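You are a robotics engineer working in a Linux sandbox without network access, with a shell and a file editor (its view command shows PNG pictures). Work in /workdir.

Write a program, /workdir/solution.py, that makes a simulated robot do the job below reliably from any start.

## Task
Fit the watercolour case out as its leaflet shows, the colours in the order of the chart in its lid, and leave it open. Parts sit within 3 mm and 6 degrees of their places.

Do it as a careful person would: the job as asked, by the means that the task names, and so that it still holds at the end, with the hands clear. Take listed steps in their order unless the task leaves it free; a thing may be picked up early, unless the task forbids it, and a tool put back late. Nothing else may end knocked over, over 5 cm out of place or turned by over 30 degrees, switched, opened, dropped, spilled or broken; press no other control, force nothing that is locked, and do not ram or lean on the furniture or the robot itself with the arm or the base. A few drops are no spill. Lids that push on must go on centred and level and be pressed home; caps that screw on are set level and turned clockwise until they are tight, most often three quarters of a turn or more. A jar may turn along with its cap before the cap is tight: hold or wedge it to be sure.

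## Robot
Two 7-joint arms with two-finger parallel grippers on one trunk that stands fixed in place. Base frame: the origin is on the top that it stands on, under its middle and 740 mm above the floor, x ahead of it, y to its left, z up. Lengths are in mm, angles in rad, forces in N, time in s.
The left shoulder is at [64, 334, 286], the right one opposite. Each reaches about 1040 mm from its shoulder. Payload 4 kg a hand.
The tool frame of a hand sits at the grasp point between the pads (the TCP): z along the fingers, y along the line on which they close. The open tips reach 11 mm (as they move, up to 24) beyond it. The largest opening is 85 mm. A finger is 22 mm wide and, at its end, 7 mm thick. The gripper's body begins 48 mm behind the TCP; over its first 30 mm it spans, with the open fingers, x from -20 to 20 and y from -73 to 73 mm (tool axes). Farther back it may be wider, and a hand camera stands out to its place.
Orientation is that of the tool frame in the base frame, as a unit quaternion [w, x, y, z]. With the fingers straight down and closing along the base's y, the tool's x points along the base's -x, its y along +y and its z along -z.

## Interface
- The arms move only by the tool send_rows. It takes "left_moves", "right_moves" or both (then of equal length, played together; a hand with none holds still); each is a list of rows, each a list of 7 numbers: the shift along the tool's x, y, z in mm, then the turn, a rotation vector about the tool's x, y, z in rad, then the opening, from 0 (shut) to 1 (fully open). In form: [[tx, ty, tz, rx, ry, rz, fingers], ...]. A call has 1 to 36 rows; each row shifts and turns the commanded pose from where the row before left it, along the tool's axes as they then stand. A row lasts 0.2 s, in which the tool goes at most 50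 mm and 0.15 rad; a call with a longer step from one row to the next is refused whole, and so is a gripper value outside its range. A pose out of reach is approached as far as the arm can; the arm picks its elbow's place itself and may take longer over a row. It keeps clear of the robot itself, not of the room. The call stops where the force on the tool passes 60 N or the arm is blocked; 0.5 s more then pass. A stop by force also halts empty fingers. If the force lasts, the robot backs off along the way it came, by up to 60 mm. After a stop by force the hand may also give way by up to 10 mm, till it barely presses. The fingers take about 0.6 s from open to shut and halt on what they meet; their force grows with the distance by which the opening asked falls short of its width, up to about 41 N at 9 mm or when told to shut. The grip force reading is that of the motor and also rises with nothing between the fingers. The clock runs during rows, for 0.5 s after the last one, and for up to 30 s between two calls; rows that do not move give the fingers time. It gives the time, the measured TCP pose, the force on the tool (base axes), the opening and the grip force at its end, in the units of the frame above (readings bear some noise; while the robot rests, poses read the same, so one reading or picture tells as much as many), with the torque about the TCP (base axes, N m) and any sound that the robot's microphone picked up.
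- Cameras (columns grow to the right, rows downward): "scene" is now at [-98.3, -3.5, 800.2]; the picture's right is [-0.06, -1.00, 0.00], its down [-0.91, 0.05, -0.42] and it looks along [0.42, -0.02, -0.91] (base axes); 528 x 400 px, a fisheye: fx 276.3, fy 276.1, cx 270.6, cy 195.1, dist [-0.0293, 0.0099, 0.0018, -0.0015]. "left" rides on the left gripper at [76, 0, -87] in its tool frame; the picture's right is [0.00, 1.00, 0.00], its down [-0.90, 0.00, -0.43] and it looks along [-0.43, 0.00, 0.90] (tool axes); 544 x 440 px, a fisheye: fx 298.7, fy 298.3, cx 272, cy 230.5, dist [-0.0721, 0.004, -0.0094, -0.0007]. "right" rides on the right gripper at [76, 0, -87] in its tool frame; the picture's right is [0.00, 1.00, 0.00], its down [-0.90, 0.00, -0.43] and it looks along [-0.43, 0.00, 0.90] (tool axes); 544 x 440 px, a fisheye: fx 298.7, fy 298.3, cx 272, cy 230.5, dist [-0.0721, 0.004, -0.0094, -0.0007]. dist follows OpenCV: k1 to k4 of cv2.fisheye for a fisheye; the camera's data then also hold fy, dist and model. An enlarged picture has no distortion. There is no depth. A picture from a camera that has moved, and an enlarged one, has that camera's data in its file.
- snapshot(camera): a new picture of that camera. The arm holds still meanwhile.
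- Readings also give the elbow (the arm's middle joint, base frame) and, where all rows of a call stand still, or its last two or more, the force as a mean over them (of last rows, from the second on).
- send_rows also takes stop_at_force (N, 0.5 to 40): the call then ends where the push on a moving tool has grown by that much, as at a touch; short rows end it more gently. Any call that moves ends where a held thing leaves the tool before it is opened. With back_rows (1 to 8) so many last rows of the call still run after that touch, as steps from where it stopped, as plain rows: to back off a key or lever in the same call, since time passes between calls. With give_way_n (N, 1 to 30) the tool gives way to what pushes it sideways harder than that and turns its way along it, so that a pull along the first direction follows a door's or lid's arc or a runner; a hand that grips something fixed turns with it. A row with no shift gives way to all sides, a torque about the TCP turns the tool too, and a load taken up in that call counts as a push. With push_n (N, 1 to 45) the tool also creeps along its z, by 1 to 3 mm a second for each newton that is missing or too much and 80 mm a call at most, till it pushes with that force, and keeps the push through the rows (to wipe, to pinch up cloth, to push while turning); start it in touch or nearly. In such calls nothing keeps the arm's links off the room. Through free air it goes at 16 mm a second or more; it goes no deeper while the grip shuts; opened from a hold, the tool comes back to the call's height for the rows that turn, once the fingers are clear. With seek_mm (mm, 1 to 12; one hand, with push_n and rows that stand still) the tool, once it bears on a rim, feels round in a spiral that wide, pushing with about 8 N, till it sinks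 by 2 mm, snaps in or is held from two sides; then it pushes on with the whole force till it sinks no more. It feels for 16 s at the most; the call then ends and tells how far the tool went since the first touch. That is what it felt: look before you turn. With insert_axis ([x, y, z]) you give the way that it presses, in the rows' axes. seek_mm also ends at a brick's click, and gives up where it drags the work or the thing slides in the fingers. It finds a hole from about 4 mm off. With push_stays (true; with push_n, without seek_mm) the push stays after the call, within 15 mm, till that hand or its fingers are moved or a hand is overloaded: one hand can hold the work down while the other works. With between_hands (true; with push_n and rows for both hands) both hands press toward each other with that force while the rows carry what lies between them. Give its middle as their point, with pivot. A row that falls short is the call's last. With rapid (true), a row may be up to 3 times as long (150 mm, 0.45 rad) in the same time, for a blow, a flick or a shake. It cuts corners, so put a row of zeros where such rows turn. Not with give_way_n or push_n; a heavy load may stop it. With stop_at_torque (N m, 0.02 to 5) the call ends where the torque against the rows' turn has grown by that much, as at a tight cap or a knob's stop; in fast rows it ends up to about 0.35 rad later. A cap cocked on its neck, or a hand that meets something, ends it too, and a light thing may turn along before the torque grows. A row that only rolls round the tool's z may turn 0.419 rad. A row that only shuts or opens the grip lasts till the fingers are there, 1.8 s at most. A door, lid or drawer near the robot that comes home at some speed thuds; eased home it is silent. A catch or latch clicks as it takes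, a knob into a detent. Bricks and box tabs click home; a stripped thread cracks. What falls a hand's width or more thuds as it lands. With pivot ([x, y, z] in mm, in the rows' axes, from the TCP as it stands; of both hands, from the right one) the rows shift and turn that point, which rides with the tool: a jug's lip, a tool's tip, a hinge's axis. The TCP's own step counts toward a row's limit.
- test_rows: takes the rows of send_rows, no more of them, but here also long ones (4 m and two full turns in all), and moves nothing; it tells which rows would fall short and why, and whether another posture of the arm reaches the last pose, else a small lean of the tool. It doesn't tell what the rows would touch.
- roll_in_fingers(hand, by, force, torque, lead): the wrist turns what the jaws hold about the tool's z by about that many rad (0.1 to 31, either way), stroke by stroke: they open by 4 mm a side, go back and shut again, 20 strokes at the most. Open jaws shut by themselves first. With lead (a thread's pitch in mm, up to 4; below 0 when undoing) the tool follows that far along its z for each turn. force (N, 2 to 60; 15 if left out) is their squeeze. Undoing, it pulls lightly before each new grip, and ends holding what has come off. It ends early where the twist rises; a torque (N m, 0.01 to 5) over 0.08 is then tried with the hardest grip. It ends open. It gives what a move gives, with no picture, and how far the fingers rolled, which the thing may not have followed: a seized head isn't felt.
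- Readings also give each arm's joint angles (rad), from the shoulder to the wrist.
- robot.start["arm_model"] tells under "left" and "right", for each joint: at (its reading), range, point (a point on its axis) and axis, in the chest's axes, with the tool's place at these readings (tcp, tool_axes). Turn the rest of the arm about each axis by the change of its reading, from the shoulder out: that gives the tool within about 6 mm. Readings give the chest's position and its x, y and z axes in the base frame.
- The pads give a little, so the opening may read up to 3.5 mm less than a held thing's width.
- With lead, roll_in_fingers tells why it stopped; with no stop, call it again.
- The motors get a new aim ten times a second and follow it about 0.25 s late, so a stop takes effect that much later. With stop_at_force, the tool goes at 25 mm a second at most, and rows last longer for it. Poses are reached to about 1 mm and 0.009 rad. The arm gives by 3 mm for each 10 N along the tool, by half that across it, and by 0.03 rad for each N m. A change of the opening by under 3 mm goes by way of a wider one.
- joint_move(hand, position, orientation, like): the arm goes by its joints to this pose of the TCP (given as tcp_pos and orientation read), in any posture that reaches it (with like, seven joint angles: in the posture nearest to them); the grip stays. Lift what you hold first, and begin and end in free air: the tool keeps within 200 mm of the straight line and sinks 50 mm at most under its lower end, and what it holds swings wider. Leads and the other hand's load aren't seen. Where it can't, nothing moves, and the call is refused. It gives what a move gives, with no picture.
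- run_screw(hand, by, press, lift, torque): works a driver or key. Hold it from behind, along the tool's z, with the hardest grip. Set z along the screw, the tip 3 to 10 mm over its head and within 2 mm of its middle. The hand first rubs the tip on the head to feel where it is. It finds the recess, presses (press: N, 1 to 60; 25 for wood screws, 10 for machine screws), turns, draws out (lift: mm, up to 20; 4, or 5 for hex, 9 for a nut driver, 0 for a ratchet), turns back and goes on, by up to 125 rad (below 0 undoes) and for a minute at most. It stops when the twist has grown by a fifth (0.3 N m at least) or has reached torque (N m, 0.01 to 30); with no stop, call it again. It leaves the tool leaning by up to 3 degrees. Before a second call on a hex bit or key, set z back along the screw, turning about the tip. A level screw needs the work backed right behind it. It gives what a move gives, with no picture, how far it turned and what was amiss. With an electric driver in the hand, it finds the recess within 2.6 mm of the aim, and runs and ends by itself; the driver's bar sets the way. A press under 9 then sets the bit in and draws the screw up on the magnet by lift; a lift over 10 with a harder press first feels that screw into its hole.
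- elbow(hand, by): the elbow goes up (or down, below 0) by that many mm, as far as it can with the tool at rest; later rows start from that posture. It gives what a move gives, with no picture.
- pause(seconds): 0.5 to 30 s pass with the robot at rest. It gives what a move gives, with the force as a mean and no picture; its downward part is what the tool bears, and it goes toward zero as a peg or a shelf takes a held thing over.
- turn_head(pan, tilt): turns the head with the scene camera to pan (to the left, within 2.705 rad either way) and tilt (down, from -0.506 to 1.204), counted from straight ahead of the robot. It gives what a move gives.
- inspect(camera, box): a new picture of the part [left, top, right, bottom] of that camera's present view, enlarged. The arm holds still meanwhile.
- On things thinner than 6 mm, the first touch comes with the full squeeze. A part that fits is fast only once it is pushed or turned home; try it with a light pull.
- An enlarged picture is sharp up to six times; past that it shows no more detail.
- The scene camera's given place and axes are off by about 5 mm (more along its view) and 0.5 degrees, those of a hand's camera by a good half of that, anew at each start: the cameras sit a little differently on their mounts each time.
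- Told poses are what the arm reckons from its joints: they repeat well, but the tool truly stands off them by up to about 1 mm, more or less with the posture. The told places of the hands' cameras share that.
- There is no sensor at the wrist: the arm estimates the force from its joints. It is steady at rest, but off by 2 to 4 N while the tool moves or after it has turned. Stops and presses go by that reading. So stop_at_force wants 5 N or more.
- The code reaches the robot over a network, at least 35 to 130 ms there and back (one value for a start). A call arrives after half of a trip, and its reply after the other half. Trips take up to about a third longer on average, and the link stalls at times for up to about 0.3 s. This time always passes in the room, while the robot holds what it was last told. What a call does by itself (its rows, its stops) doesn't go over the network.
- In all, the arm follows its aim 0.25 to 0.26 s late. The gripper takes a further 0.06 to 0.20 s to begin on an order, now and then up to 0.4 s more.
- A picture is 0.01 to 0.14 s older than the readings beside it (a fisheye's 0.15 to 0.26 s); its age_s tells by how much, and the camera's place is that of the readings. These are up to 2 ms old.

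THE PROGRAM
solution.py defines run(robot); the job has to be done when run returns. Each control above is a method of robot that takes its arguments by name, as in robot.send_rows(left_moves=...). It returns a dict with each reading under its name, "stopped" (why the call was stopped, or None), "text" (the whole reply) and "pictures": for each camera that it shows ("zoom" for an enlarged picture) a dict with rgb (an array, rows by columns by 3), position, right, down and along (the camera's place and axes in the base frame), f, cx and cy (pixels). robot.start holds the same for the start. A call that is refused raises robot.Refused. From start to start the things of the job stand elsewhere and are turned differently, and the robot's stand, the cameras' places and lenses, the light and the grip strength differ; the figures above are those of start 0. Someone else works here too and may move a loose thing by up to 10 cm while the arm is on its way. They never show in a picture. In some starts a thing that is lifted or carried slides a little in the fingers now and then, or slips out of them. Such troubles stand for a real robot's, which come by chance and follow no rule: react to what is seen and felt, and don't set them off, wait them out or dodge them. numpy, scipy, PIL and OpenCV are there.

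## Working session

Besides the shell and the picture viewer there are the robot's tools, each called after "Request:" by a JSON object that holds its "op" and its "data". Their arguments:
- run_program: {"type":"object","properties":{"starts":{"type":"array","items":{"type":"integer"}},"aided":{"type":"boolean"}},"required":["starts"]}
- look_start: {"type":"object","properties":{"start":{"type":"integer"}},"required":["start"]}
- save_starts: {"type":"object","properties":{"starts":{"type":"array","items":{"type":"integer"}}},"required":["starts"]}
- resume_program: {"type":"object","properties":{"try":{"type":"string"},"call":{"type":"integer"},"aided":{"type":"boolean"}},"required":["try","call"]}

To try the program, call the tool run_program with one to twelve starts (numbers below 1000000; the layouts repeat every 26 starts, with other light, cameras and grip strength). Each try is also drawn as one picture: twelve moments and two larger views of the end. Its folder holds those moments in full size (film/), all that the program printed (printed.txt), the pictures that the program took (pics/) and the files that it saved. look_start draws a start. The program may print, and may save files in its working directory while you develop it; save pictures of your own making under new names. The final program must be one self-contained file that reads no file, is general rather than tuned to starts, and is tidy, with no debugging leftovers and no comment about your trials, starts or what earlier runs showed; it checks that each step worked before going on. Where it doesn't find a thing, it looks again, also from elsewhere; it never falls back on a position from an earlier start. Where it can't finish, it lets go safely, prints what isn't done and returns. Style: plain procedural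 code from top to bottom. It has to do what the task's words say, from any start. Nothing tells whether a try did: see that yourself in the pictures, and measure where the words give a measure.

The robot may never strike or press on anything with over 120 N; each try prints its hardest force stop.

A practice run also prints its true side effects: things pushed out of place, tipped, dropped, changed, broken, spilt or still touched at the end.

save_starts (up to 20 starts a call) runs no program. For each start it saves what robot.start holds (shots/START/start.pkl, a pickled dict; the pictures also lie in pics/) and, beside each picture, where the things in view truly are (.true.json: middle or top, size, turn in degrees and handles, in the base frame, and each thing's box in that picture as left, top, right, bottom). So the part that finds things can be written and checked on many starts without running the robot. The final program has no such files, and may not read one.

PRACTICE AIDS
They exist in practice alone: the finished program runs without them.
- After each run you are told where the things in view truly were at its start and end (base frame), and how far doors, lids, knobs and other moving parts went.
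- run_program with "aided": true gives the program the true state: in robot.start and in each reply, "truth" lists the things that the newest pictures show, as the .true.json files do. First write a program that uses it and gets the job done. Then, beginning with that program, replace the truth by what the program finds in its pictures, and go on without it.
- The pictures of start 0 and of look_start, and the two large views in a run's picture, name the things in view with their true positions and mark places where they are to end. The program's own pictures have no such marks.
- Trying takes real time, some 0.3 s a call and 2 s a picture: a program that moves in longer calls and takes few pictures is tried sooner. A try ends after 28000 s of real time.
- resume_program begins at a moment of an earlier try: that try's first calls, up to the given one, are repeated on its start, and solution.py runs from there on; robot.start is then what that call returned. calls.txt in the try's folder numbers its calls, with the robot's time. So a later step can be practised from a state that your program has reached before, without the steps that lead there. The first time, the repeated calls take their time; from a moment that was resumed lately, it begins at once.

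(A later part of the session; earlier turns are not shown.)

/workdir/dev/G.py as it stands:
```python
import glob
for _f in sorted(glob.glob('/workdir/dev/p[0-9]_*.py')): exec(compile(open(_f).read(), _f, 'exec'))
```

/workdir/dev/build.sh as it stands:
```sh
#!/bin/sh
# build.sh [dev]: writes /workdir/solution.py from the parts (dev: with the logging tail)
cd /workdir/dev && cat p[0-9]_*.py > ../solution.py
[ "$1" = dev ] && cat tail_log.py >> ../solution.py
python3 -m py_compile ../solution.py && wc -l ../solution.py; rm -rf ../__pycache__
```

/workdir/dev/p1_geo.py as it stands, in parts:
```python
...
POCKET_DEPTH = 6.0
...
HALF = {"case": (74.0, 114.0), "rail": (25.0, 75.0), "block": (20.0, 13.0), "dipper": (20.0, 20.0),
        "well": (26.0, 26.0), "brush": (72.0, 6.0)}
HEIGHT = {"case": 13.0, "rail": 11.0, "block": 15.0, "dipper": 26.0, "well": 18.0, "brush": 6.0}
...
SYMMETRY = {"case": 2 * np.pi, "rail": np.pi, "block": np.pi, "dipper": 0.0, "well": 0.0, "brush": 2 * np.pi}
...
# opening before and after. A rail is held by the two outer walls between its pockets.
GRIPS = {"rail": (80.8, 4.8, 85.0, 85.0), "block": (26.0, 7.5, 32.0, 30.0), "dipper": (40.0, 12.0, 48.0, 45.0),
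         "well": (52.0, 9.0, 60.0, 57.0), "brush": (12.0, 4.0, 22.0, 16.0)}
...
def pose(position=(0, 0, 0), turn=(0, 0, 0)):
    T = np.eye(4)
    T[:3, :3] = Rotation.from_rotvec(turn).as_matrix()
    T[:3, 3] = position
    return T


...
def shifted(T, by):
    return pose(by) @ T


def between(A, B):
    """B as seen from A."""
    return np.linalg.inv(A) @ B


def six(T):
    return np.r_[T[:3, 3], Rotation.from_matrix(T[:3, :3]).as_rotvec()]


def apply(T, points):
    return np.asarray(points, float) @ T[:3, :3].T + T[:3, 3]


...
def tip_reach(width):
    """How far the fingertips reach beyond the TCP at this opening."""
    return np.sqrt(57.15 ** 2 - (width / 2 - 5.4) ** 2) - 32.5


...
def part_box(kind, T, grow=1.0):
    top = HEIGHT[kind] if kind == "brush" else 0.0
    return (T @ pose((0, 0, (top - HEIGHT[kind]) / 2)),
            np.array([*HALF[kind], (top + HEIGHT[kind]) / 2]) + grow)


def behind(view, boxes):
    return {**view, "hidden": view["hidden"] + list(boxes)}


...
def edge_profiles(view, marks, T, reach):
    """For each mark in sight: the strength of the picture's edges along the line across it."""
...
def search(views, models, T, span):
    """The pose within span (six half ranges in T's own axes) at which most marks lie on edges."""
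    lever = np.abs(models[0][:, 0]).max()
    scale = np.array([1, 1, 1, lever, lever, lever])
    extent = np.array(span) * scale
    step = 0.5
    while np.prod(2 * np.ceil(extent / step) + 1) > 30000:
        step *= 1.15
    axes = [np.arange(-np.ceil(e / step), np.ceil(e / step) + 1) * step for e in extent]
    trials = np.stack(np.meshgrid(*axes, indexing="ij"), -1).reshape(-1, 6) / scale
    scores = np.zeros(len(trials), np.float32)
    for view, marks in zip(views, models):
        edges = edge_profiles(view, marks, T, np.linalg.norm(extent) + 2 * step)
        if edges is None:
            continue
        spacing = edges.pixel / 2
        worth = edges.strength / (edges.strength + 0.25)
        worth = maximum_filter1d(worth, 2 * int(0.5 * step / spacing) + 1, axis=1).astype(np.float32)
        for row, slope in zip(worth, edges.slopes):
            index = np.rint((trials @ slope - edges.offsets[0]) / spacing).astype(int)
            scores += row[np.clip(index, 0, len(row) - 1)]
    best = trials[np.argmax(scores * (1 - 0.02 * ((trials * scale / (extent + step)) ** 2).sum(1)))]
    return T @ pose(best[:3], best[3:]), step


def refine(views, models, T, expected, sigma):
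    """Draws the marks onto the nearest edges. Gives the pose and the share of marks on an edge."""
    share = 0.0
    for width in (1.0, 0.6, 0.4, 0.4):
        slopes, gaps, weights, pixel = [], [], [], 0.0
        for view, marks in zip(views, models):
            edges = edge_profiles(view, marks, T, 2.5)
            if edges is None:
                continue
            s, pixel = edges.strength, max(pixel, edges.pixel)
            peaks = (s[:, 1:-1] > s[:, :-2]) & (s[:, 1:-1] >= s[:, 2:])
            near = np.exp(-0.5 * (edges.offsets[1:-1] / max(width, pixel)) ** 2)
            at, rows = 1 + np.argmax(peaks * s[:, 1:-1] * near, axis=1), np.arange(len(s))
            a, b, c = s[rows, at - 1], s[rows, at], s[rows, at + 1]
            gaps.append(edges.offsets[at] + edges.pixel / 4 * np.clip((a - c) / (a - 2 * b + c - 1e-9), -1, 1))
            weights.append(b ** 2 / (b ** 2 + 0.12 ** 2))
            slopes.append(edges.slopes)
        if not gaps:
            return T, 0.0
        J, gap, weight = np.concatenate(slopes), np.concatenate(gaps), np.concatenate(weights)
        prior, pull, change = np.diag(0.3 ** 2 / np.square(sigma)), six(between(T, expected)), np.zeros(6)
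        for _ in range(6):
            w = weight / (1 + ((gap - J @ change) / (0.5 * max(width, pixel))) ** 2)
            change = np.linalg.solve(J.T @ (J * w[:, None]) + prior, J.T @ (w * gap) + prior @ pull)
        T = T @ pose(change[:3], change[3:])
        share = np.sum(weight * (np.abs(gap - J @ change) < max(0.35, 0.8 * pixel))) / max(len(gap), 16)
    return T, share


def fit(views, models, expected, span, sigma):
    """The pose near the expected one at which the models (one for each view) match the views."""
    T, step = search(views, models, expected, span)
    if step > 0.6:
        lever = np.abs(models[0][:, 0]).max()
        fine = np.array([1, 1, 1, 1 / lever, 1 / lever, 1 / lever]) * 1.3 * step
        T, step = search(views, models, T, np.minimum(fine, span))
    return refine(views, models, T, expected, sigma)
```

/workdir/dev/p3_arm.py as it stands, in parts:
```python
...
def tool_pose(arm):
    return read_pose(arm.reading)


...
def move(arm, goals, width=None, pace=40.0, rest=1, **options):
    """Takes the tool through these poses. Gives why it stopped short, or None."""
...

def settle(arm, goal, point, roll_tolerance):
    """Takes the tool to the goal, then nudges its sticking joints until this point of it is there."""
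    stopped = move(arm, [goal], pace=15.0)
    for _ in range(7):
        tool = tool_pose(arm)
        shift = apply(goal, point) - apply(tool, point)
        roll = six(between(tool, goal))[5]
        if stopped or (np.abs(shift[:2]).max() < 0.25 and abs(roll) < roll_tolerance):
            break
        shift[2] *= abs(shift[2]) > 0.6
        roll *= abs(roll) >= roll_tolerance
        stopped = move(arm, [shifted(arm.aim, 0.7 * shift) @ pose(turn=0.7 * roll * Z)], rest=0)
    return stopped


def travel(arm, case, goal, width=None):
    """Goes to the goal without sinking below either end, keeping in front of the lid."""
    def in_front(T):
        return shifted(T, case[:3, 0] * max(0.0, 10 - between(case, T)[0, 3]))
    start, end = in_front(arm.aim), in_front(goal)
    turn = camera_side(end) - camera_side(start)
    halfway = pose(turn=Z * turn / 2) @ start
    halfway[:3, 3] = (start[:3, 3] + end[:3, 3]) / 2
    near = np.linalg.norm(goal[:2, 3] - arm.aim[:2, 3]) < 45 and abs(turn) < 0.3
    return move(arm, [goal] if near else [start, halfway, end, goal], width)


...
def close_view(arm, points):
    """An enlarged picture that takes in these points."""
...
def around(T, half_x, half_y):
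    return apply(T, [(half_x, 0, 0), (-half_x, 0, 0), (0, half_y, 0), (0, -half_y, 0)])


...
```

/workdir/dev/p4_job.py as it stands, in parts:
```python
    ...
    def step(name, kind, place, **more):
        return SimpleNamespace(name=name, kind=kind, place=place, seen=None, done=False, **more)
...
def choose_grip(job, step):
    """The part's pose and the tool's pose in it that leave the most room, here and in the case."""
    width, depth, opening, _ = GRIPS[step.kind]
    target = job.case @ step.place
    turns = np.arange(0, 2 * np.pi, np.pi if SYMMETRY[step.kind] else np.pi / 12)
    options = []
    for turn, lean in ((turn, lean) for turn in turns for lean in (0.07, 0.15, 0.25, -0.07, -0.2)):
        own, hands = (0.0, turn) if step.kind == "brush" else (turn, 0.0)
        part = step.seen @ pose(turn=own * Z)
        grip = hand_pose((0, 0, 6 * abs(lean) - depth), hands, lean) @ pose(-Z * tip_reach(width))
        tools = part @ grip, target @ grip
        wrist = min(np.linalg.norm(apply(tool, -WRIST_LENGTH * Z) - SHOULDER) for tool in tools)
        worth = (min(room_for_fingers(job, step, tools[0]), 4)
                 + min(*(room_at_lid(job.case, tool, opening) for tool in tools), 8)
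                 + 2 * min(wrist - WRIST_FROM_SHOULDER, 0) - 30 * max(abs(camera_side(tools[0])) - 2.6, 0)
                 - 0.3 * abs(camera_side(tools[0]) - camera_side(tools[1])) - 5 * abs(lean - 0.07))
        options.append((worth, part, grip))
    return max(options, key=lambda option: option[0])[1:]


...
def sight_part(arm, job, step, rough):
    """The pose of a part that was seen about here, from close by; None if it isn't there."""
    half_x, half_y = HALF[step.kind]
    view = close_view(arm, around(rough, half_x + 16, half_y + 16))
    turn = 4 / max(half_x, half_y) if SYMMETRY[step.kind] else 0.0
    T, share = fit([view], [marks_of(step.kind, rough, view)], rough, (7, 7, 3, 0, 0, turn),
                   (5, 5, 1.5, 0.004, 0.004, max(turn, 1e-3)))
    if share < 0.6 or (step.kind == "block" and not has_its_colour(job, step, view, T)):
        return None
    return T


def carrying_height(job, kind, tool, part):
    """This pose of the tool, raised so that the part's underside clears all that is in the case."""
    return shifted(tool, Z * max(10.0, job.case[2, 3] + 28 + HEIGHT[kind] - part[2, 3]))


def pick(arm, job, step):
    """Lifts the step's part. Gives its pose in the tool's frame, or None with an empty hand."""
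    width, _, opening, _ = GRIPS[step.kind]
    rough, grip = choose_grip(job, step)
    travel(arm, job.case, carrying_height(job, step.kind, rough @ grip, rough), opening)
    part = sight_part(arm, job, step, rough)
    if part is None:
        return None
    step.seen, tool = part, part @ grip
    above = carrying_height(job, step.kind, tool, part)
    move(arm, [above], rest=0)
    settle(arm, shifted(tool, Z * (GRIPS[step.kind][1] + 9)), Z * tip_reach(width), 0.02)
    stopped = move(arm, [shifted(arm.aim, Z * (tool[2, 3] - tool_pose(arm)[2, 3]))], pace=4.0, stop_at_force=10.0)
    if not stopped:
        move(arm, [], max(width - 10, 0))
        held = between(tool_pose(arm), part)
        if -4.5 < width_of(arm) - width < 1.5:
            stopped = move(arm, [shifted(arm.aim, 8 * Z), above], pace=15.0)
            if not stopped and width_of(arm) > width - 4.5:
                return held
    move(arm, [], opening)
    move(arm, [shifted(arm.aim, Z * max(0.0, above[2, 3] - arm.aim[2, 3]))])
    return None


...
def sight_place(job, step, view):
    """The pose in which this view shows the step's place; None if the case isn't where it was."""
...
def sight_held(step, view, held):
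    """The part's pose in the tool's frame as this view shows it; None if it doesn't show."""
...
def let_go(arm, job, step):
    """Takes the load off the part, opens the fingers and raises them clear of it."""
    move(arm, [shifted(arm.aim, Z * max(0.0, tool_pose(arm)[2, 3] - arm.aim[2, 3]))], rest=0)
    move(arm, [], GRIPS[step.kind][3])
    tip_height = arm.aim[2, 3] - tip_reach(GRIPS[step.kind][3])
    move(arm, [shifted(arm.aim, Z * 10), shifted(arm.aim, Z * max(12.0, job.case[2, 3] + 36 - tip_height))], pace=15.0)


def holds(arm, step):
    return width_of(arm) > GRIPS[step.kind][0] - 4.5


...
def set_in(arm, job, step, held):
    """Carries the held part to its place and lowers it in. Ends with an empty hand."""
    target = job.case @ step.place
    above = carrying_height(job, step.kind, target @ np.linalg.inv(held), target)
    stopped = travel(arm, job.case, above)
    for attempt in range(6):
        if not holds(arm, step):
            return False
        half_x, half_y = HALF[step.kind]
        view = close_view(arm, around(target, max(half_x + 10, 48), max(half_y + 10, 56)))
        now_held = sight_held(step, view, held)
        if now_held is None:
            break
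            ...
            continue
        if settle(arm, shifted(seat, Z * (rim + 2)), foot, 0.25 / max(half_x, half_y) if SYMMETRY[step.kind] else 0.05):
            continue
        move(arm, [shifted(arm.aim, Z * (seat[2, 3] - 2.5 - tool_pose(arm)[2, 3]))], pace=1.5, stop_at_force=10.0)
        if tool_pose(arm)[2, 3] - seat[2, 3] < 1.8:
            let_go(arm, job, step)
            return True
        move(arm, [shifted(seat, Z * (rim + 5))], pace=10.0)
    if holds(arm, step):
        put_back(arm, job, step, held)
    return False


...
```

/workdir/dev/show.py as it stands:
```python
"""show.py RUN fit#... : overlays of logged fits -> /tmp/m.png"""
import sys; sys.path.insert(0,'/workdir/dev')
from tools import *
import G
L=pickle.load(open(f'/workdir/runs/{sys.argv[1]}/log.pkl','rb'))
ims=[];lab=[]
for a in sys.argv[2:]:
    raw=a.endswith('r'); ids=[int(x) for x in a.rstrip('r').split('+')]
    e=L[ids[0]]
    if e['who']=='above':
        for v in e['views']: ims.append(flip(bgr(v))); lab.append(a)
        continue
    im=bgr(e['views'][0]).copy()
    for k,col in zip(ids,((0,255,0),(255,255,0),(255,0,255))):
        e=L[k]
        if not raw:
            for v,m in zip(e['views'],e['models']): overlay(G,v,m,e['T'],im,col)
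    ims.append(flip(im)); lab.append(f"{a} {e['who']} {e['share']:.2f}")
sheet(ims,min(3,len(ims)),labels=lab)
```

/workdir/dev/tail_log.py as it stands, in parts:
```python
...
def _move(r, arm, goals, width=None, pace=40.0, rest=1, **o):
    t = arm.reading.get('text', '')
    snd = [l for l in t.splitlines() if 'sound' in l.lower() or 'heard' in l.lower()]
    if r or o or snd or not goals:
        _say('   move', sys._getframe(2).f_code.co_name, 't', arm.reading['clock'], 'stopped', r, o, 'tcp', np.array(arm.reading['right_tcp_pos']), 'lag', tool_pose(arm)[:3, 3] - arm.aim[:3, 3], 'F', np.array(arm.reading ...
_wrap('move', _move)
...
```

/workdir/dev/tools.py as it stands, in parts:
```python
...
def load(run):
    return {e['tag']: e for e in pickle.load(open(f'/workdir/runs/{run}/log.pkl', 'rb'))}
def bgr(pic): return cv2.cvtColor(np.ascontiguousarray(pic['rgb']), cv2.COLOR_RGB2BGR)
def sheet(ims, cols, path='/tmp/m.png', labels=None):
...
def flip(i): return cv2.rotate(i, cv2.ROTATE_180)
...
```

View /tmp/m.png

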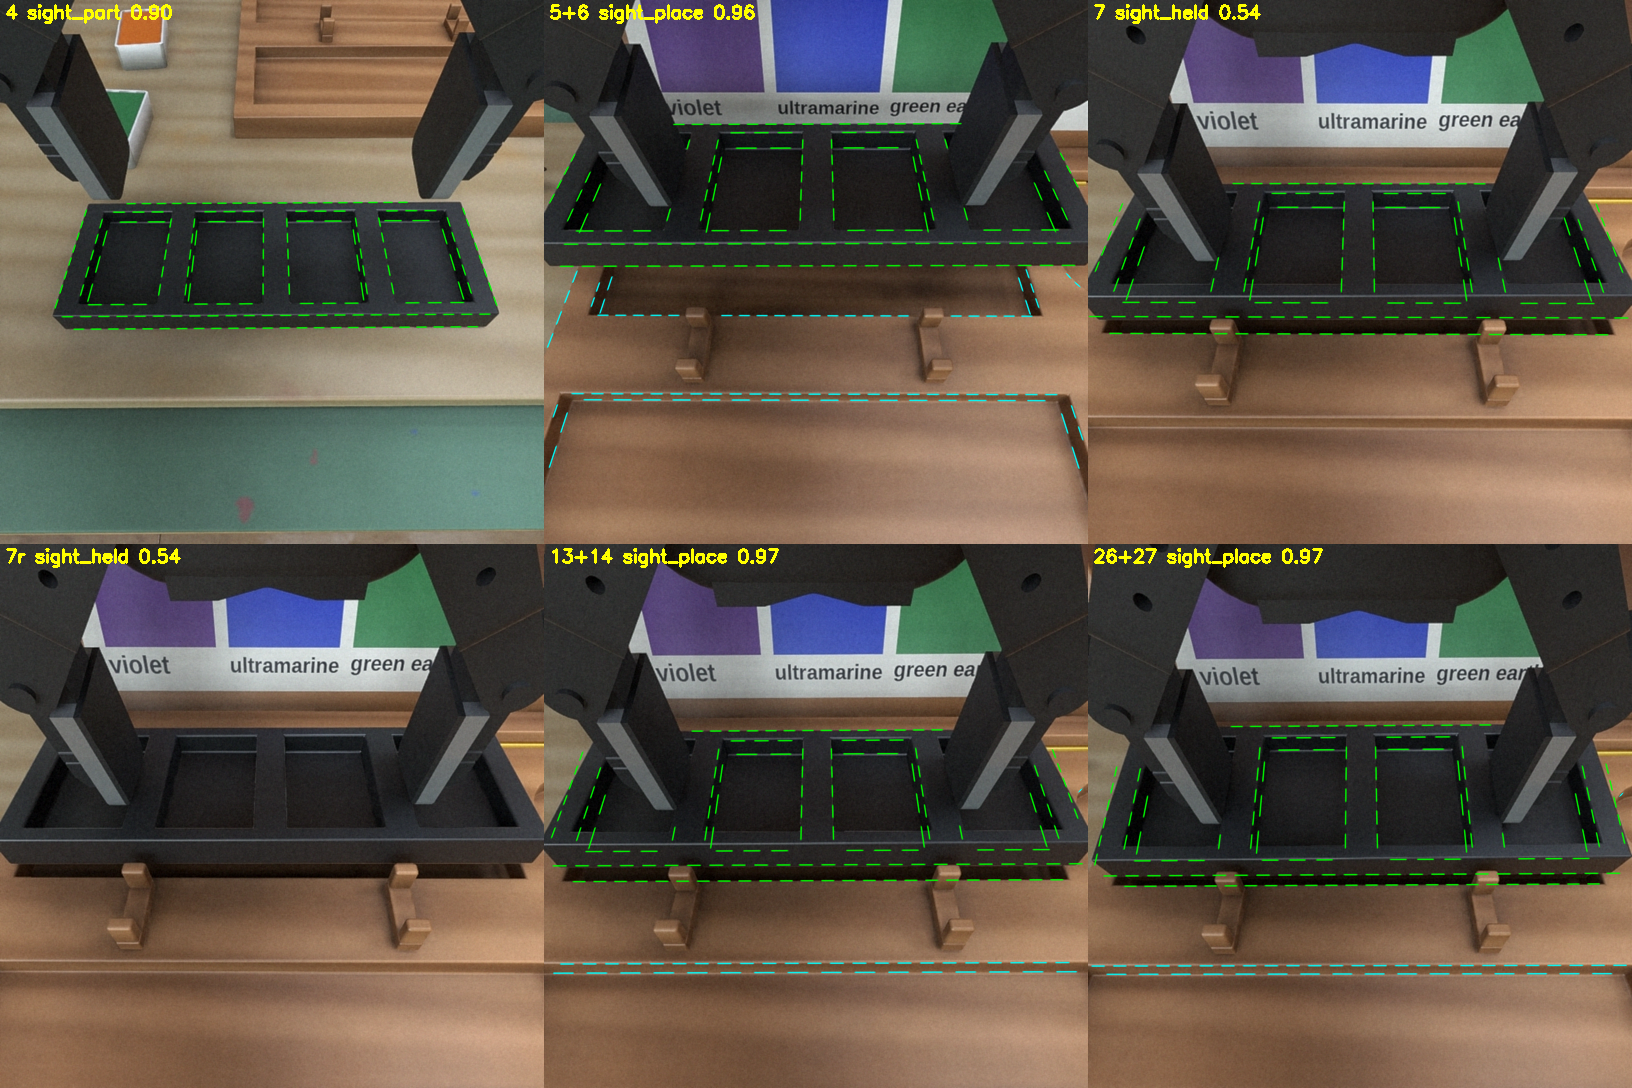

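```bash
cd /workdir/dev && cat > /tmp/a.py <<'E'
import sys; sys.path.insert(0,'/workdir/dev')
from tools import *
import G
L=pickle.load(open('/workdir/runs/012_start0/log.pkl','rb'))
for k in (4,5,7,11,13,18,20,26):
    e=L[k]
    T,sh=G.refine(e['views'],e['models'],e['expected'],e['expected'],e['sigma'])
    d=G.six(G.between(e['expected'],T)); d[3:]*=57.3
    print(k,round(sh,2),d, round(e['share'],2))
    if k in (5,7):
        p=G.edge_profiles(e['views'][0],e['models'][0],T,3)
        c=len(p.offsets)//2
        print(' on edge',np.percentile(p.strength[:,c-2:c+3].max(1),[5,10,25,50,75,90]),' all',np.percentile(p.strength,[25,50,75,90]))
E
python3 /tmp/a.py
```

```text
4 0.9 [ 1.422  1.744  0.059  0.074 -0.018  0.549] 0.9
5 0.8 [ 0.116 -0.109 -1.416  0.151 -1.689  0.136] 0.81
 on edge [0.063 0.136 0.302 0.659 1.139 1.753]  all [0.014 0.035 0.107 0.479]
7 0.73 [-0.037 -0.058 -0.481  0.026 -1.375  0.018] 0.54
 on edge [0.    0.    0.348 0.818 1.192 1.292]  all [0.012 0.034 0.128 0.497]
11 0.8 [-0.352 -0.343 -1.495 -0.11  -2.45  -0.197] 0.8
13 0.75 [-0.021  0.077 -0.05  -0.042 -0.012  0.087] 0.56
18 0.76 [-0.03   0.077 -0.229  0.005 -0.272 -0.201] 0.75
20 0.6 [ 1.179 -0.033 -0.111  0.045 -0.501 -0.016] 0.53
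26 0.58 [1.566 0.101 0.229 0.071 2.338 0.252] 0.7
```

```bash
cd /workdir/dev && python3 - <<'E'
p='/workdir/dev/p1_geo.py'; s=open(p).read()
s=s.replace("worth = edges.strength / (edges.strength + 0.25)","worth = edges.strength ** 2 / (edges.strength ** 2 + 0.15 ** 2)")
s=s.replace("    return refine(views, models, T, expected, sigma)\n","    return max((refine(views, models, start, expected, sigma) for start in (expected, T)), key=lambda r: r[1])\n")
s=s.replace('"rail": (80.8, 4.8,','"rail": (80.8, 5.9,')
open(p,'w').write(s)
p='/workdir/dev/p3_arm.py'; s=open(p).read()
a=s.index('def settle'); b=s.index('def travel')
s=s[:a]+'''def settle(arm, goal, point, roll_tolerance):
    """Nudges the tool, whose joints stick a little, until this point of it is as at the goal."""
    for _ in range(7):
        tool = tool_pose(arm)
        shift = apply(goal, point) - apply(tool, point)
        roll = six(between(tool, goal))[5]
        if np.abs(shift[:2]).max() < 0.25 and abs(roll) < roll_tolerance:
            return
        shift[2] *= abs(shift[2]) > 0.6
        roll *= abs(roll) >= roll_tolerance
        move(arm, [shifted(arm.aim, 0.7 * np.clip(shift, -1, 1)) @ pose(turn=0.7 * roll * Z)], rest=0)


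def lower(arm, height, pace):
    """Goes straight down to this height of the TCP. Gives why it stopped short, or None."""
    return move(arm, [shifted(arm.aim, Z * (height - tool_pose(arm)[2, 3]))], pace=pace, stop_at_force=10.0)


'''+s[b:]
open(p,'w').write(s)
p='/workdir/dev/p4_job.py'; s=open(p).read()
s=s.replace("(0.07, 0.15, 0.25, -0.07, -0.2)","(0.07, 0.1, 0.15, 0.25, -0.07, -0.2)")
s=s.replace('''    move(arm, [above], rest=0)
    settle(arm, shifted(tool, Z * (GRIPS[step.kind][1] + 9)), Z * tip_reach(width), 0.02)
    stopped = move(arm, [shifted(arm.aim, Z * (tool[2, 3] - tool_pose(arm)[2, 3]))], pace=4.0, stop_at_force=10.0)
    if not stopped:
''','''    near = shifted(tool, Z * (GRIPS[step.kind][1] + 7))
    move(arm, [above, near], pace=15.0)
    settle(arm, near, Z * tip_reach(width), 0.02)
    lower(arm, tool[2, 3], 4.0)
    if tool_pose(arm)[2, 3] < tool[2, 3] + 1.5:
''')
a=s.index("    stopped = travel(arm, job.case, above)"); b=s.index("    if holds(arm, step):\n        put_back")
s=s[:a]+'''    half_x, half_y = HALF[step.kind]
    travel(arm, job.case, above)
    for attempt in range(4):
        if not holds(arm, step):
            return False
        view = close_view(arm, around(target, max(half_x + 10, 48), max(half_y + 10, 56)))
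        now_held = sight_held(step, view, held)
        if now_held is None:
            break
        held = now_held
        target = sight_place(job, step, behind(view, [part_box(step.kind, view["tool"] @ held)]))
        if target is None:
            break
        seat = target @ np.linalg.inv(held)
        above = carrying_height(job, step.kind, seat, target)
        at_rim = shifted(seat, Z * (2 + (9.0 if step.kind == "brush" else POCKET_DEPTH)))
        if not (move(arm, [above], pace=15.0) or lower(arm, at_rim[2, 3], 5.0)):
            settle(arm, at_rim, apply(held, -HEIGHT[step.kind] * Z),
                   0.25 / max(half_x, half_y) if SYMMETRY[step.kind] else 0.05)
            lower(arm, seat[2, 3] - 2.5, 1.5)
        if holds(arm, step) and tool_pose(arm)[2, 3] - seat[2, 3] < 1.8:
            let_go(arm, job, step)
            return True
        move(arm, [shifted(arm.aim, Z * (above[2, 3] - arm.aim[2, 3]))], pace=10.0)
'''+s[b:]
open(p,'w').write(s)
p='/workdir/dev/tail_log.py'; s=open(p).read()
s=s.replace("'stopped', r, o,","'stopped', r and r[:70], 'guard' if o else '',")
open(p,'w').write(s)
E
./build.sh dev; cat > /tmp/a.py <<'E'
import sys; sys.path.insert(0,'/workdir/dev')
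from tools import *
import G
L=pickle.load(open('/workdir/runs/012_start0/log.pkl','rb'))
for k in (0,2,3,4,5,6,7,11,13,18,20,26):
    e=L[k]
    T,sh=G.fit(e['views'],e['models'],e['expected'],e['span'],e['sigma'])
    d=G.six(G.between(e['expected'],T)); d[3:]*=57.3
    print(k,round(sh,2),d, round(e['share'],2))
E
python3 /tmp/a.py
```

```text
956 ../solution.py
0 0.94 [ 2.039  0.387  3.148  0.192 -0.092 -0.108] 0.94
2 0.91 [ 0.01  -0.359 -0.759  0.105 -0.19   0.057] 0.91
3 1.0 [ 0.42  -0.076 -0.476 -0.134  0.018 -0.017] 1.0
4 0.9 [ 1.422  1.744  0.059  0.074 -0.018  0.549] 0.9
5 0.81 [ 0.133 -0.112 -1.422  0.154 -1.636  0.182] 0.81
6 0.96 [-0.173 -0.413  0.27  -0.009 -0.008 -0.114] 0.96
7 0.73 [-0.037 -0.058 -0.481  0.026 -1.375  0.018] 0.54
11 0.8 [-0.352 -0.342 -1.495 -0.11  -2.45  -0.197] 0.8
13 0.75 [-0.021  0.077 -0.05  -0.042 -0.012  0.087] 0.56
18 0.76 [-0.03   0.077 -0.229  0.005 -0.272 -0.201] 0.75
20 0.6 [ 1.179 -0.033 -0.111  0.045 -0.501 -0.016] 0.53
26 0.7 [ 4.381  0.05   1.319  0.087 15.484  0.   ] 0.7
```

Request:
{"op": "run_program", "data": {"starts": [0]}}

```text
start 0: the program ran to its end; ended at 253 s after 197 calls; force stops 0; side effects: none; picture: runs/013_start0/film.png
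truly, at the start (base frame, mm): pan rail middle [466.0, -425.0, 15.0], turned 90.0 degrees; pan rail middle [466.0, -235.0, 15.0], turned 90.0 degrees; watercolour block middle [391.0, -80.0, 17.0], turned 90.0 degrees; watercolour block middle [311.0, -500.0, 17.0], turned 96.0 degrees; watercolour block middle [311.0, -160.0, 17.0], turned 85.0 degrees; watercolour block middle [391.0, -580.0, 17.0], turned 88.0 degrees; watercolour block middle [311.0, -580.0, 17.0], turned 97.0 degrees; watercolour block middle [391.0, -160.0, 17.0], turned 86.0 degrees; watercolour block middle [391.0, -500.0, 17.0], turned 86.0 degrees; watercolour block middle [311.0, -80.0, 17.0], turned 97.0 degrees; mixing well middle [231.0, -160.0, 18.0], turned 90.0 degrees; brass dipper middle [231.0, -80.0, 22.0], turned 90.0 degrees; travel brush middle [236.0, -545.0, 23.0], turned 90.0 degrees; painting t-shirt middle [362.0, -774.0, 38.0], its own corners (two of the hem, then the upper outer ends) [[370.0, -854.0, 6.0], [359.0, -782.0, 5.0], [460.0, -725.0, 5.0], [286.0, -829.0, 5.0]], the middle of its top edge [386.0, -686.0, 12.0], 20% lying open; basket middle [371.0, -778.0, 35.0], turned 0.0 degrees; paint box board middle [351.0, -330.0, 13.0], turned 90.0 degrees
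truly, at the end (base frame, mm): pan rail middle [278.0, -360.0, 21.0], turned 90.0 degrees; pan rail middle [354.0, -359.0, 21.0], turned 90.0 degrees; watercolour block middle [278.0, -414.0, 27.0], turned 90.0 degrees; watercolour block middle [278.0, -377.0, 27.0], turned 90.0 degrees; watercolour block middle [311.0, -160.0, 17.0], turned 85.0 degrees; watercolour block middle [391.0, -580.0, 17.0], turned 88.0 degrees; watercolour block middle [311.0, -580.0, 17.0], turned 97.0 degrees; watercolour block middle [391.0, -160.0, 17.0], turned 86.0 degrees; watercolour block middle [391.0, -500.0, 17.0], turned 86.0 degrees; watercolour block middle [311.0, -80.0, 17.0], turned 97.0 degrees; mixing well middle [231.0, -160.0, 18.0], turned 90.0 degrees; brass dipper middle [231.0, -80.0, 22.0], turned 90.0 degrees; travel brush middle [236.0, -545.0, 23.0], turned 90.0 degrees; watercolour case lid middle [204.0, -331.0, 88.0], turned to 105.0 degrees (shut 0.0, open 105.0); watercolour case middle [316.0, -330.0, 22.0], turned 90.0 degrees; paint box board middle [351.0, -330.0, 13.0], turned 90.0 degrees
truly, parts that move: watercolour case lid turns from 0 (shut) to 105 (open) degrees: 105 at the start, 105 to 105 on the way, 105 at the end
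check failed colour 2 of the chart 148.7
pick failed colour 2 of the chart 174.3
pick failed colour 2 of the chart 200.0
pick failed colour 2 of the chart 226.1
pick failed colour 2 of the chart 250.4
Not done: ['colour 2 of the chart', 'colour 3 of the chart', 'colour 4 of the chart', 'colour 5 of the chart', 'colour 6 of the chart', 'colour 7 of the chart', 'colour 8 of the chart', 'the dipper', 'the well', 'the brush']
```

```bash
cd /workdir/runs/013_start0 && cut -c1-200 trace.txt | sed -n 5,95p
```

```text
the rail by the hinge grip yaw -1 lean 0.1
   fit#4 sight_part share 0.90 d [ 1.53  1.74  0.03  0.01 -0.02  0.55]
  part [ 466.5  -424.68   20.03   -0.04    0.02]
   settle [-0.59 -0.1  -0.26] 0.0048 F [ 1.4 -2.6 -6.5]
   move lower t 32.3 stopped None guard tcp [ 468.  -425.5   27.4] lag [-0.53 -0.6   0.07] F [0.7 1.1 0.7] w 85.2 []
   move pick t 33.3 stopped None  tcp [ 468.1 -425.5   27.8] lag [-0.43 -0.6   0.47] F [1.  1.1 0.7] w 81.3 []
   fit#5 sight_held share 0.83 d [ 0.04 -0.76 -0.16 -0.02  0.02  0.22]
   fit#6 sight_place share 0.97 d [ 0.12 -0.44  0.22 -0.   -0.02 -0.01]
  place [ 278.22 -358.7    26.52    0.03    0.  ]
   move lower t 40.3 stopped None guard tcp [ 279.1 -359.6   42.9] lag [-0.68 -0.83  0.61] F [-0.7 -1.3  0.4] w 81.3 []
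   settle [-0.22  0.03  0.25] 0.0027 F [-1.2 -0.5 -1.1]
   move lower t 45.6 stopped None guard tcp [ 280.3 -358.5   33.6] lag [-0.14 -0.39  1.56] F [ 0.8 -2.5  4. ] w 81.3 []
   move let_go t 47.4 stopped None  tcp [ 280.2 -358.5   33.6] lag [-0.24 -0.39  0.  ] F [ 0.9 -1.3  0.4] w 85.2 []
  set_in True
   fit#7 sight_place share 0.94 d [-0.3   0.03  0.2   0.07  0.03  0.04]
  place [ 277.94 -358.71   26.71    0.06    0.  ]
   fit#8 sits_in_place share 0.88 d [ 0.75  0.44 -0.9   0.17  0.04 -0.03]
  sits True
the front rail grip yaw 0 lean 0.07
   fit#9 sight_part share 0.89 d [ 3.21 -0.35 -0.14  0.07 -0.04 -0.01]
  part [ 466.7  -234.88   19.86   -0.01    0.08]
   settle [ 0.82 -0.77  0.12] 0.0021 F [ 1.  -2.1  1.8]
   move lower t 60.2 stopped None guard tcp [ 466.8 -234.6   26.9] lag [-0.67  0.02 -0.25] F [-0.3  1.1  0.7] w 85.2 []
   move pick t 61.3 stopped None  tcp [ 466.9 -234.5   27.3] lag [-0.57  0.12  0.15] F [-0.4  1.2  0.5] w 81.3 []
   fit#10 sight_held share 0.72 d [-0.51  0.36 -0.1   0.02  0.34  0.04]
   fit#11 sight_place share 0.79 d [-0.12  0.75 -1.24 -0.08 -0.23  0.04]
  place [ 355.02 -357.84   25.67    0.1     0.  ]
   move lower t 68.5 stopped None guard tcp [ 355.5 -357.9   40.4] lag [-0.19 -0.09 -0.02] F [-0.3  0.8 -0.1] w 81.3 []
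   settle [0.14 0.06 0.81] -0.0011 F [-0.3  0.8 -0.1]
   move lower t 70.3 stopped stopped in row 6 (right hand): the force on the tool changed by as muc guard tcp [ 356.1 -357.5   38.2] lag [0. 0. 0.] F [-0.5  0.7  1. ] w 81.3 []
   fit#12 sight_held share 0.72 d [-0.06  0.11  0.41  0.28  0.27  0.25]
   fit#13 sight_place share 0.85 d [-0.33  0.07 -0.46 -0.1  -0.18  0.02]
  place [ 354.68 -357.76   25.38    0.12    0.  ]
   move lower t 74.9 stopped None guard tcp [ 354.8 -358.5   40.7] lag [-0.58 -0.7  -0.72] F [-1.2  1.2  2.2] w 81.3 []
   settle [-0.1   0.61  0.31] -0.0053 F [-1.2  0.9  2.2]
   move lower t 82.4 stopped stopped in row 7 (right hand): the force on the tool changed by as muc guard tcp [ 356.1 -358.6   36.8] lag [0. 0. 0.] F [-0.7 -0.1  0.4] w 81.3 []
   fit#14 sight_held share 0.72 d [-0.02 -0.21  0.44 -0.23  0.25 -0.39]
   fit#15 sight_place share 0.85 d [ 0.3   0.18 -0.14 -0.06 -0.21  0.13]
  place [ 355.03 -357.48   25.4     0.25    0.  ]
   move lower t 87.0 stopped None guard tcp [ 354.7 -356.6   39.6] lag [-1.01  0.73 -0.8 ] F [1.2 0.4 3. ] w 81.3 []
   settle [ 0.19  0.18 -0.1 ] 0.0001 F [0.2 1.2 0.5]
   move lower t 91.1 stopped None guard tcp [ 356.1 -358.2   32.7] lag [-0.16  0.33  2.34] F [-0.4 -0.6  4.7] w 81.3 []
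   move let_go t 92.9 stopped None  tcp [ 355.3 -357.7   32.5] lag [-0.96  0.83 -0.2 ] F [0.7 0.  0. ] w 85.2 []
  set_in True
   fit#16 sight_place share 0.68 d [-0.11  0.19  0.45  0.09 -0.04 -0.1 ]
  place [ 354.86 -357.36   25.84    0.15    0.  ]
   fit#17 sits_in_place share 0.87 d [-0.   -0.32 -0.06  0.13  0.05  0.03]
  sits True
colour 1 of the chart grip yaw 0 lean 0.07
   fit#18 sight_part share 0.91 d [ 0.1   0.25 -0.01  0.01 -0.   -0.05]
  part [391.05 -79.28  23.99  -0.05   0.01]
   settle [-0.21  0.22  0.29] -0.005 F [-0.7  0.5  1. ]
   move lower t 101.0 stopped None guard tcp [393.2 -79.7  41. ] lag [ 0.46 -0.42 -0.29] F [1.4 0.1 1.1] w 32.1 []
   move pick t 102.0 stopped None  tcp [393.2 -79.7  41.2] lag [ 0.46 -0.42 -0.09] F [ 1.3 -0.1  1.5] w 26.1 []
   fit#19 sight_held share 0.83 d [-0.07 -0.33 -0.96 -0.    1.23 -0.35]
   fit#20 sight_place share 0.66 d [ 0.34 -0.68 -0.91  0.01 -0.1  -0.27]
   fit#21 sight_place share 0.68 d [0.52 0.03 0.12 0.02 0.02 0.26]
  place [ 278.5  -412.04   33.94    0.14    0.  ]
   move lower t 110.1 stopped None guard tcp [ 279.7 -412.4   60.1] lag [-0.63 -0.29 -0.01] F [-1.1  0.2  0.1] w 26.1 []
   settle [-0.22 -0.03  0.35] -0.0014 F [-1.5  0.3 -0.1]
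   move lower t 113.1 stopped None guard tcp [ 280.6 -412.1   51.9] lag [-0.21 -0.18  1.94] F [0.2 0.7 6.6] w 26.1 []
   move let_go t 115.4 stopped None  tcp [ 280.5 -412.    52.1] lag [-0.31 -0.08  0.2 ] F [0.9 0.4 0.5] w 29.7 []
  set_in True
   fit#22 sight_place share 0.70 d [-0.25  0.2   0.46  0.01 -0.06  0.22]
   fit#23 sight_place share 0.56 d [0.64 0.04 0.05 0.   0.01 0.17]
  place [ 278.59 -411.97   34.3     0.27    0.  ]
   fit#24 sits_in_place share 0.98 d [ 0.48 -0.07  0.01  0.16 -0.6  -0.11]
  sits True
colour 2 of the chart grip yaw 7 lean 0.07
   fit#25 sight_part share 0.96 d [ 0.09 -1.37 -0.16  0.   -0.   -0.15]
  part [ 311.46 -499.93   23.84    6.36    0.  ]
   settle [-0.37  0.37  0.54] -0.0009 F [ 2.  -0.8  0.4]
   move lower t 127.8 stopped None guard tcp [ 312.5 -499.4   40.8] lag [-0.88  0.11  0.01] F [0.2 1.1 1. ] w 31.5 []
   move pick t 128.8 stopped None  tcp [ 312.4 -499.4   41. ] lag [-0.98  0.11  0.21] F [0.2 1.3 1.3] w 26.1 []
   fit#26 sight_held share 0.92 d [-0.86  0.39  1.2   0.01  1.02 -0.04]
   fit#27 sight_place share 0.74 d [-0.28  0.44 -0.93 -0.07 -0.08  0.1 ]
   fit#28 sight_place share 0.67 d [ 0.7   0.14  0.11 -0.02  0.03  0.06]
  place [ 278.23 -375.47   33.44    0.26    0.  ]
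   move lower t 135.6 stopped None guard tcp [ 279.6 -375.3   57.5] lag [-0.2   0.13  0.45] F [ 0.9  1.8 -0.2] w 25.5 []
   settle [ 0.15 -0.1  -0.17] -0.0064 F [ 1.1  1.8 -0.2]
   move lower t 138.9 stopped stopped in row 9 (right hand): the force on the tool changed by as muc guard tcp [ 279.7 -375.4   51.7] lag [0. 0. 0.] F [-0.4 -0.6  1. ] w 25.5 []
   fit#29 sight_held share 0.91 d [ 0.2   0.01  0.3   0.    0.01 -0.06]
   fit#30 sight_place share 0.78 d [-0.13  0.49 -0.17 -0.03 -0.04  0.01]
   fit#31 sight_place share 0.73 d [ 0.62 -0.02  0.04 -0.    0.03  0.03]
  place [ 278.01 -375.15   33.19    0.24    0.  ]
   move lower t 143.3 stopped None guard tcp [ 279.2 -375.2   56.1] lag [-0.18 -0.08 -0.42] F [-1.9 -0.2  2.3] w 25.5 []
   settle [ 0.11 -0.05  0.78] 0.0011 F [-1.9 -0.2  2.3]
   move lower t 145.5 stopped stopped in row 8 (right hand): the force on the tool changed by as muc guard tcp [ 279.  -375.3   50.3] lag [0. 0. 0.] F [-0.4  0.4 -0.1] w 25.5 []
   move let_go t 147.3 stopped None  tcp [ 279.  -375.    50.8] lag [0.  0.3 0.5] F [-0.7  2.   0.3] w 29.7 []
  set_in True
   fit#32 sight_place share 0.79 d [-0.83 -0.76 -3.46  0.03 -0.02  0.05]
```

```bash
cd /workdir/dev && python3 show.py 013_start0 7+8 10+11 16+17 19+20 26+27 32
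```

```text
(no output)
```

View /tmp/m.png

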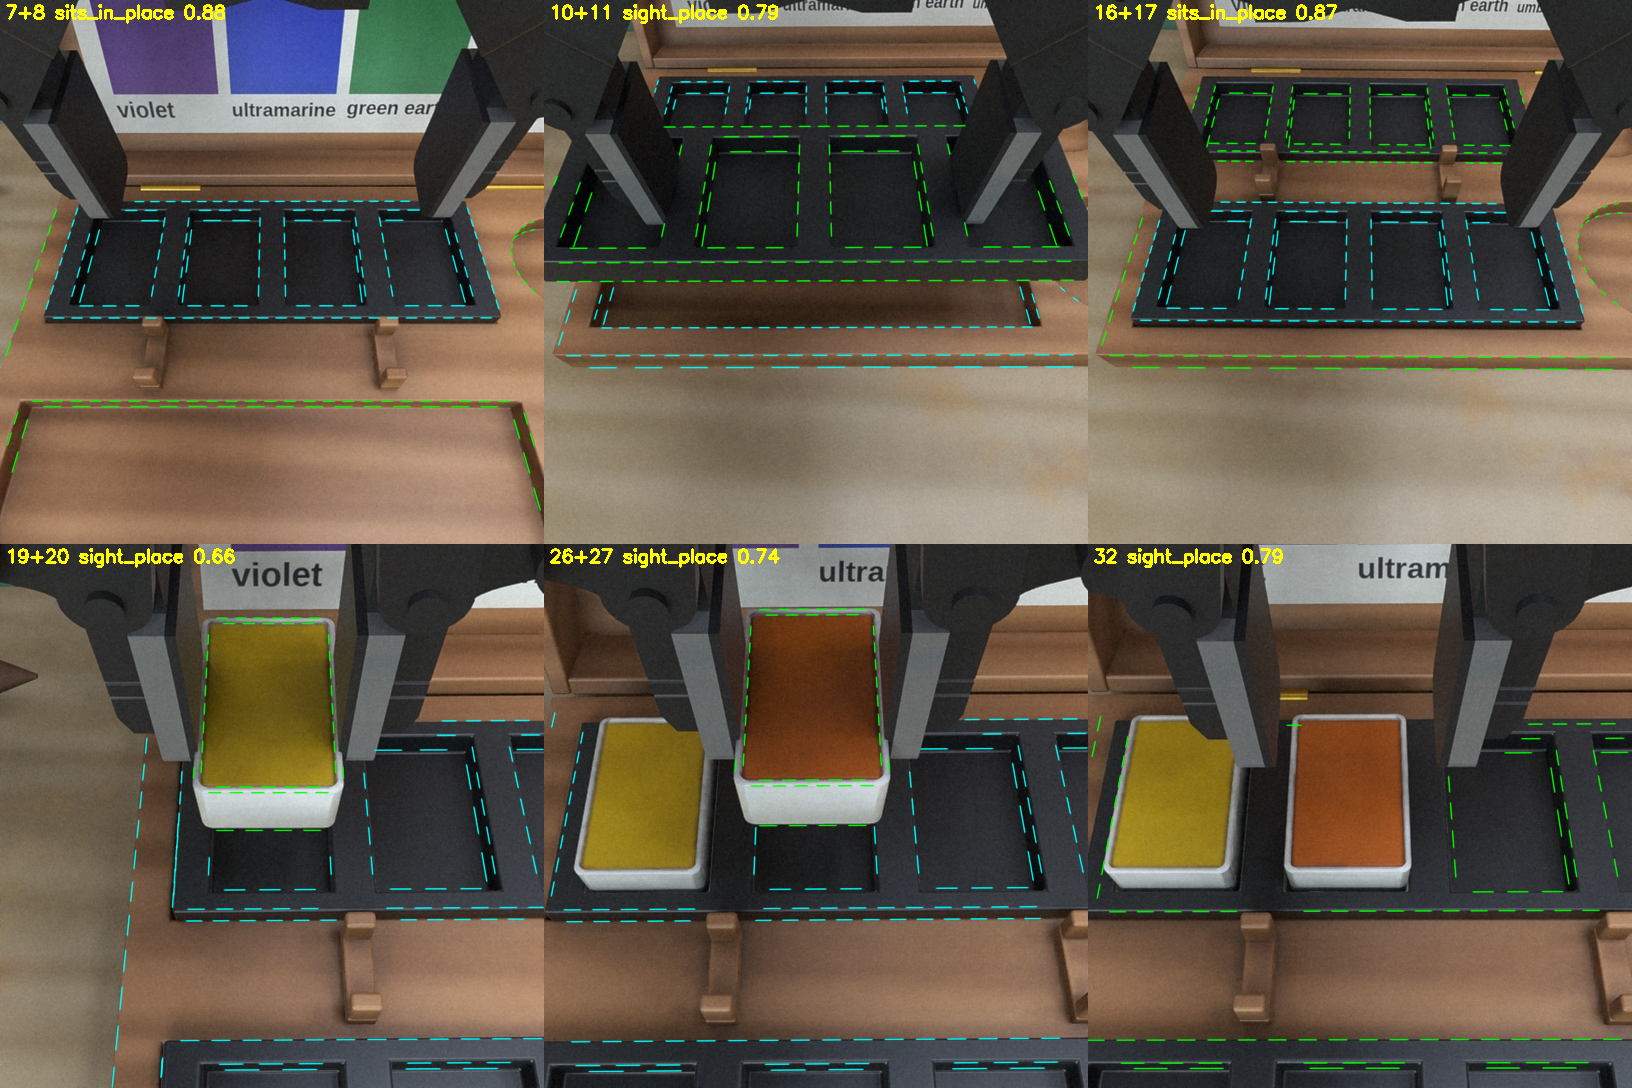

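```bash
cd /workdir/dev && cat > /tmp/a.py <<'E'
import sys; sys.path.insert(0,'/workdir/dev')
from tools import *
import G
L=pickle.load(open('/workdir/runs/013_start0/log.pkl','rb'))
def crop(k,x0,y0,w=180,h=180,gam=0.55):
    im=flip(bgr(L[k]['views'][0]))[y0:y0+h,x0:x0+w]
    im=(255*(im/255.)**gam).astype(np.uint8)
    return cv2.resize(im,None,fx=3,fy=3,interpolation=cv2.INTER_CUBIC)
sheet([crop(20,150,220),crop(20,340,150),crop(32,0,230),crop(17,20,180),crop(18,180,150),crop(11,0,220)],3)
E
python3 /tmp/a.py
```

```text
(no output)
```

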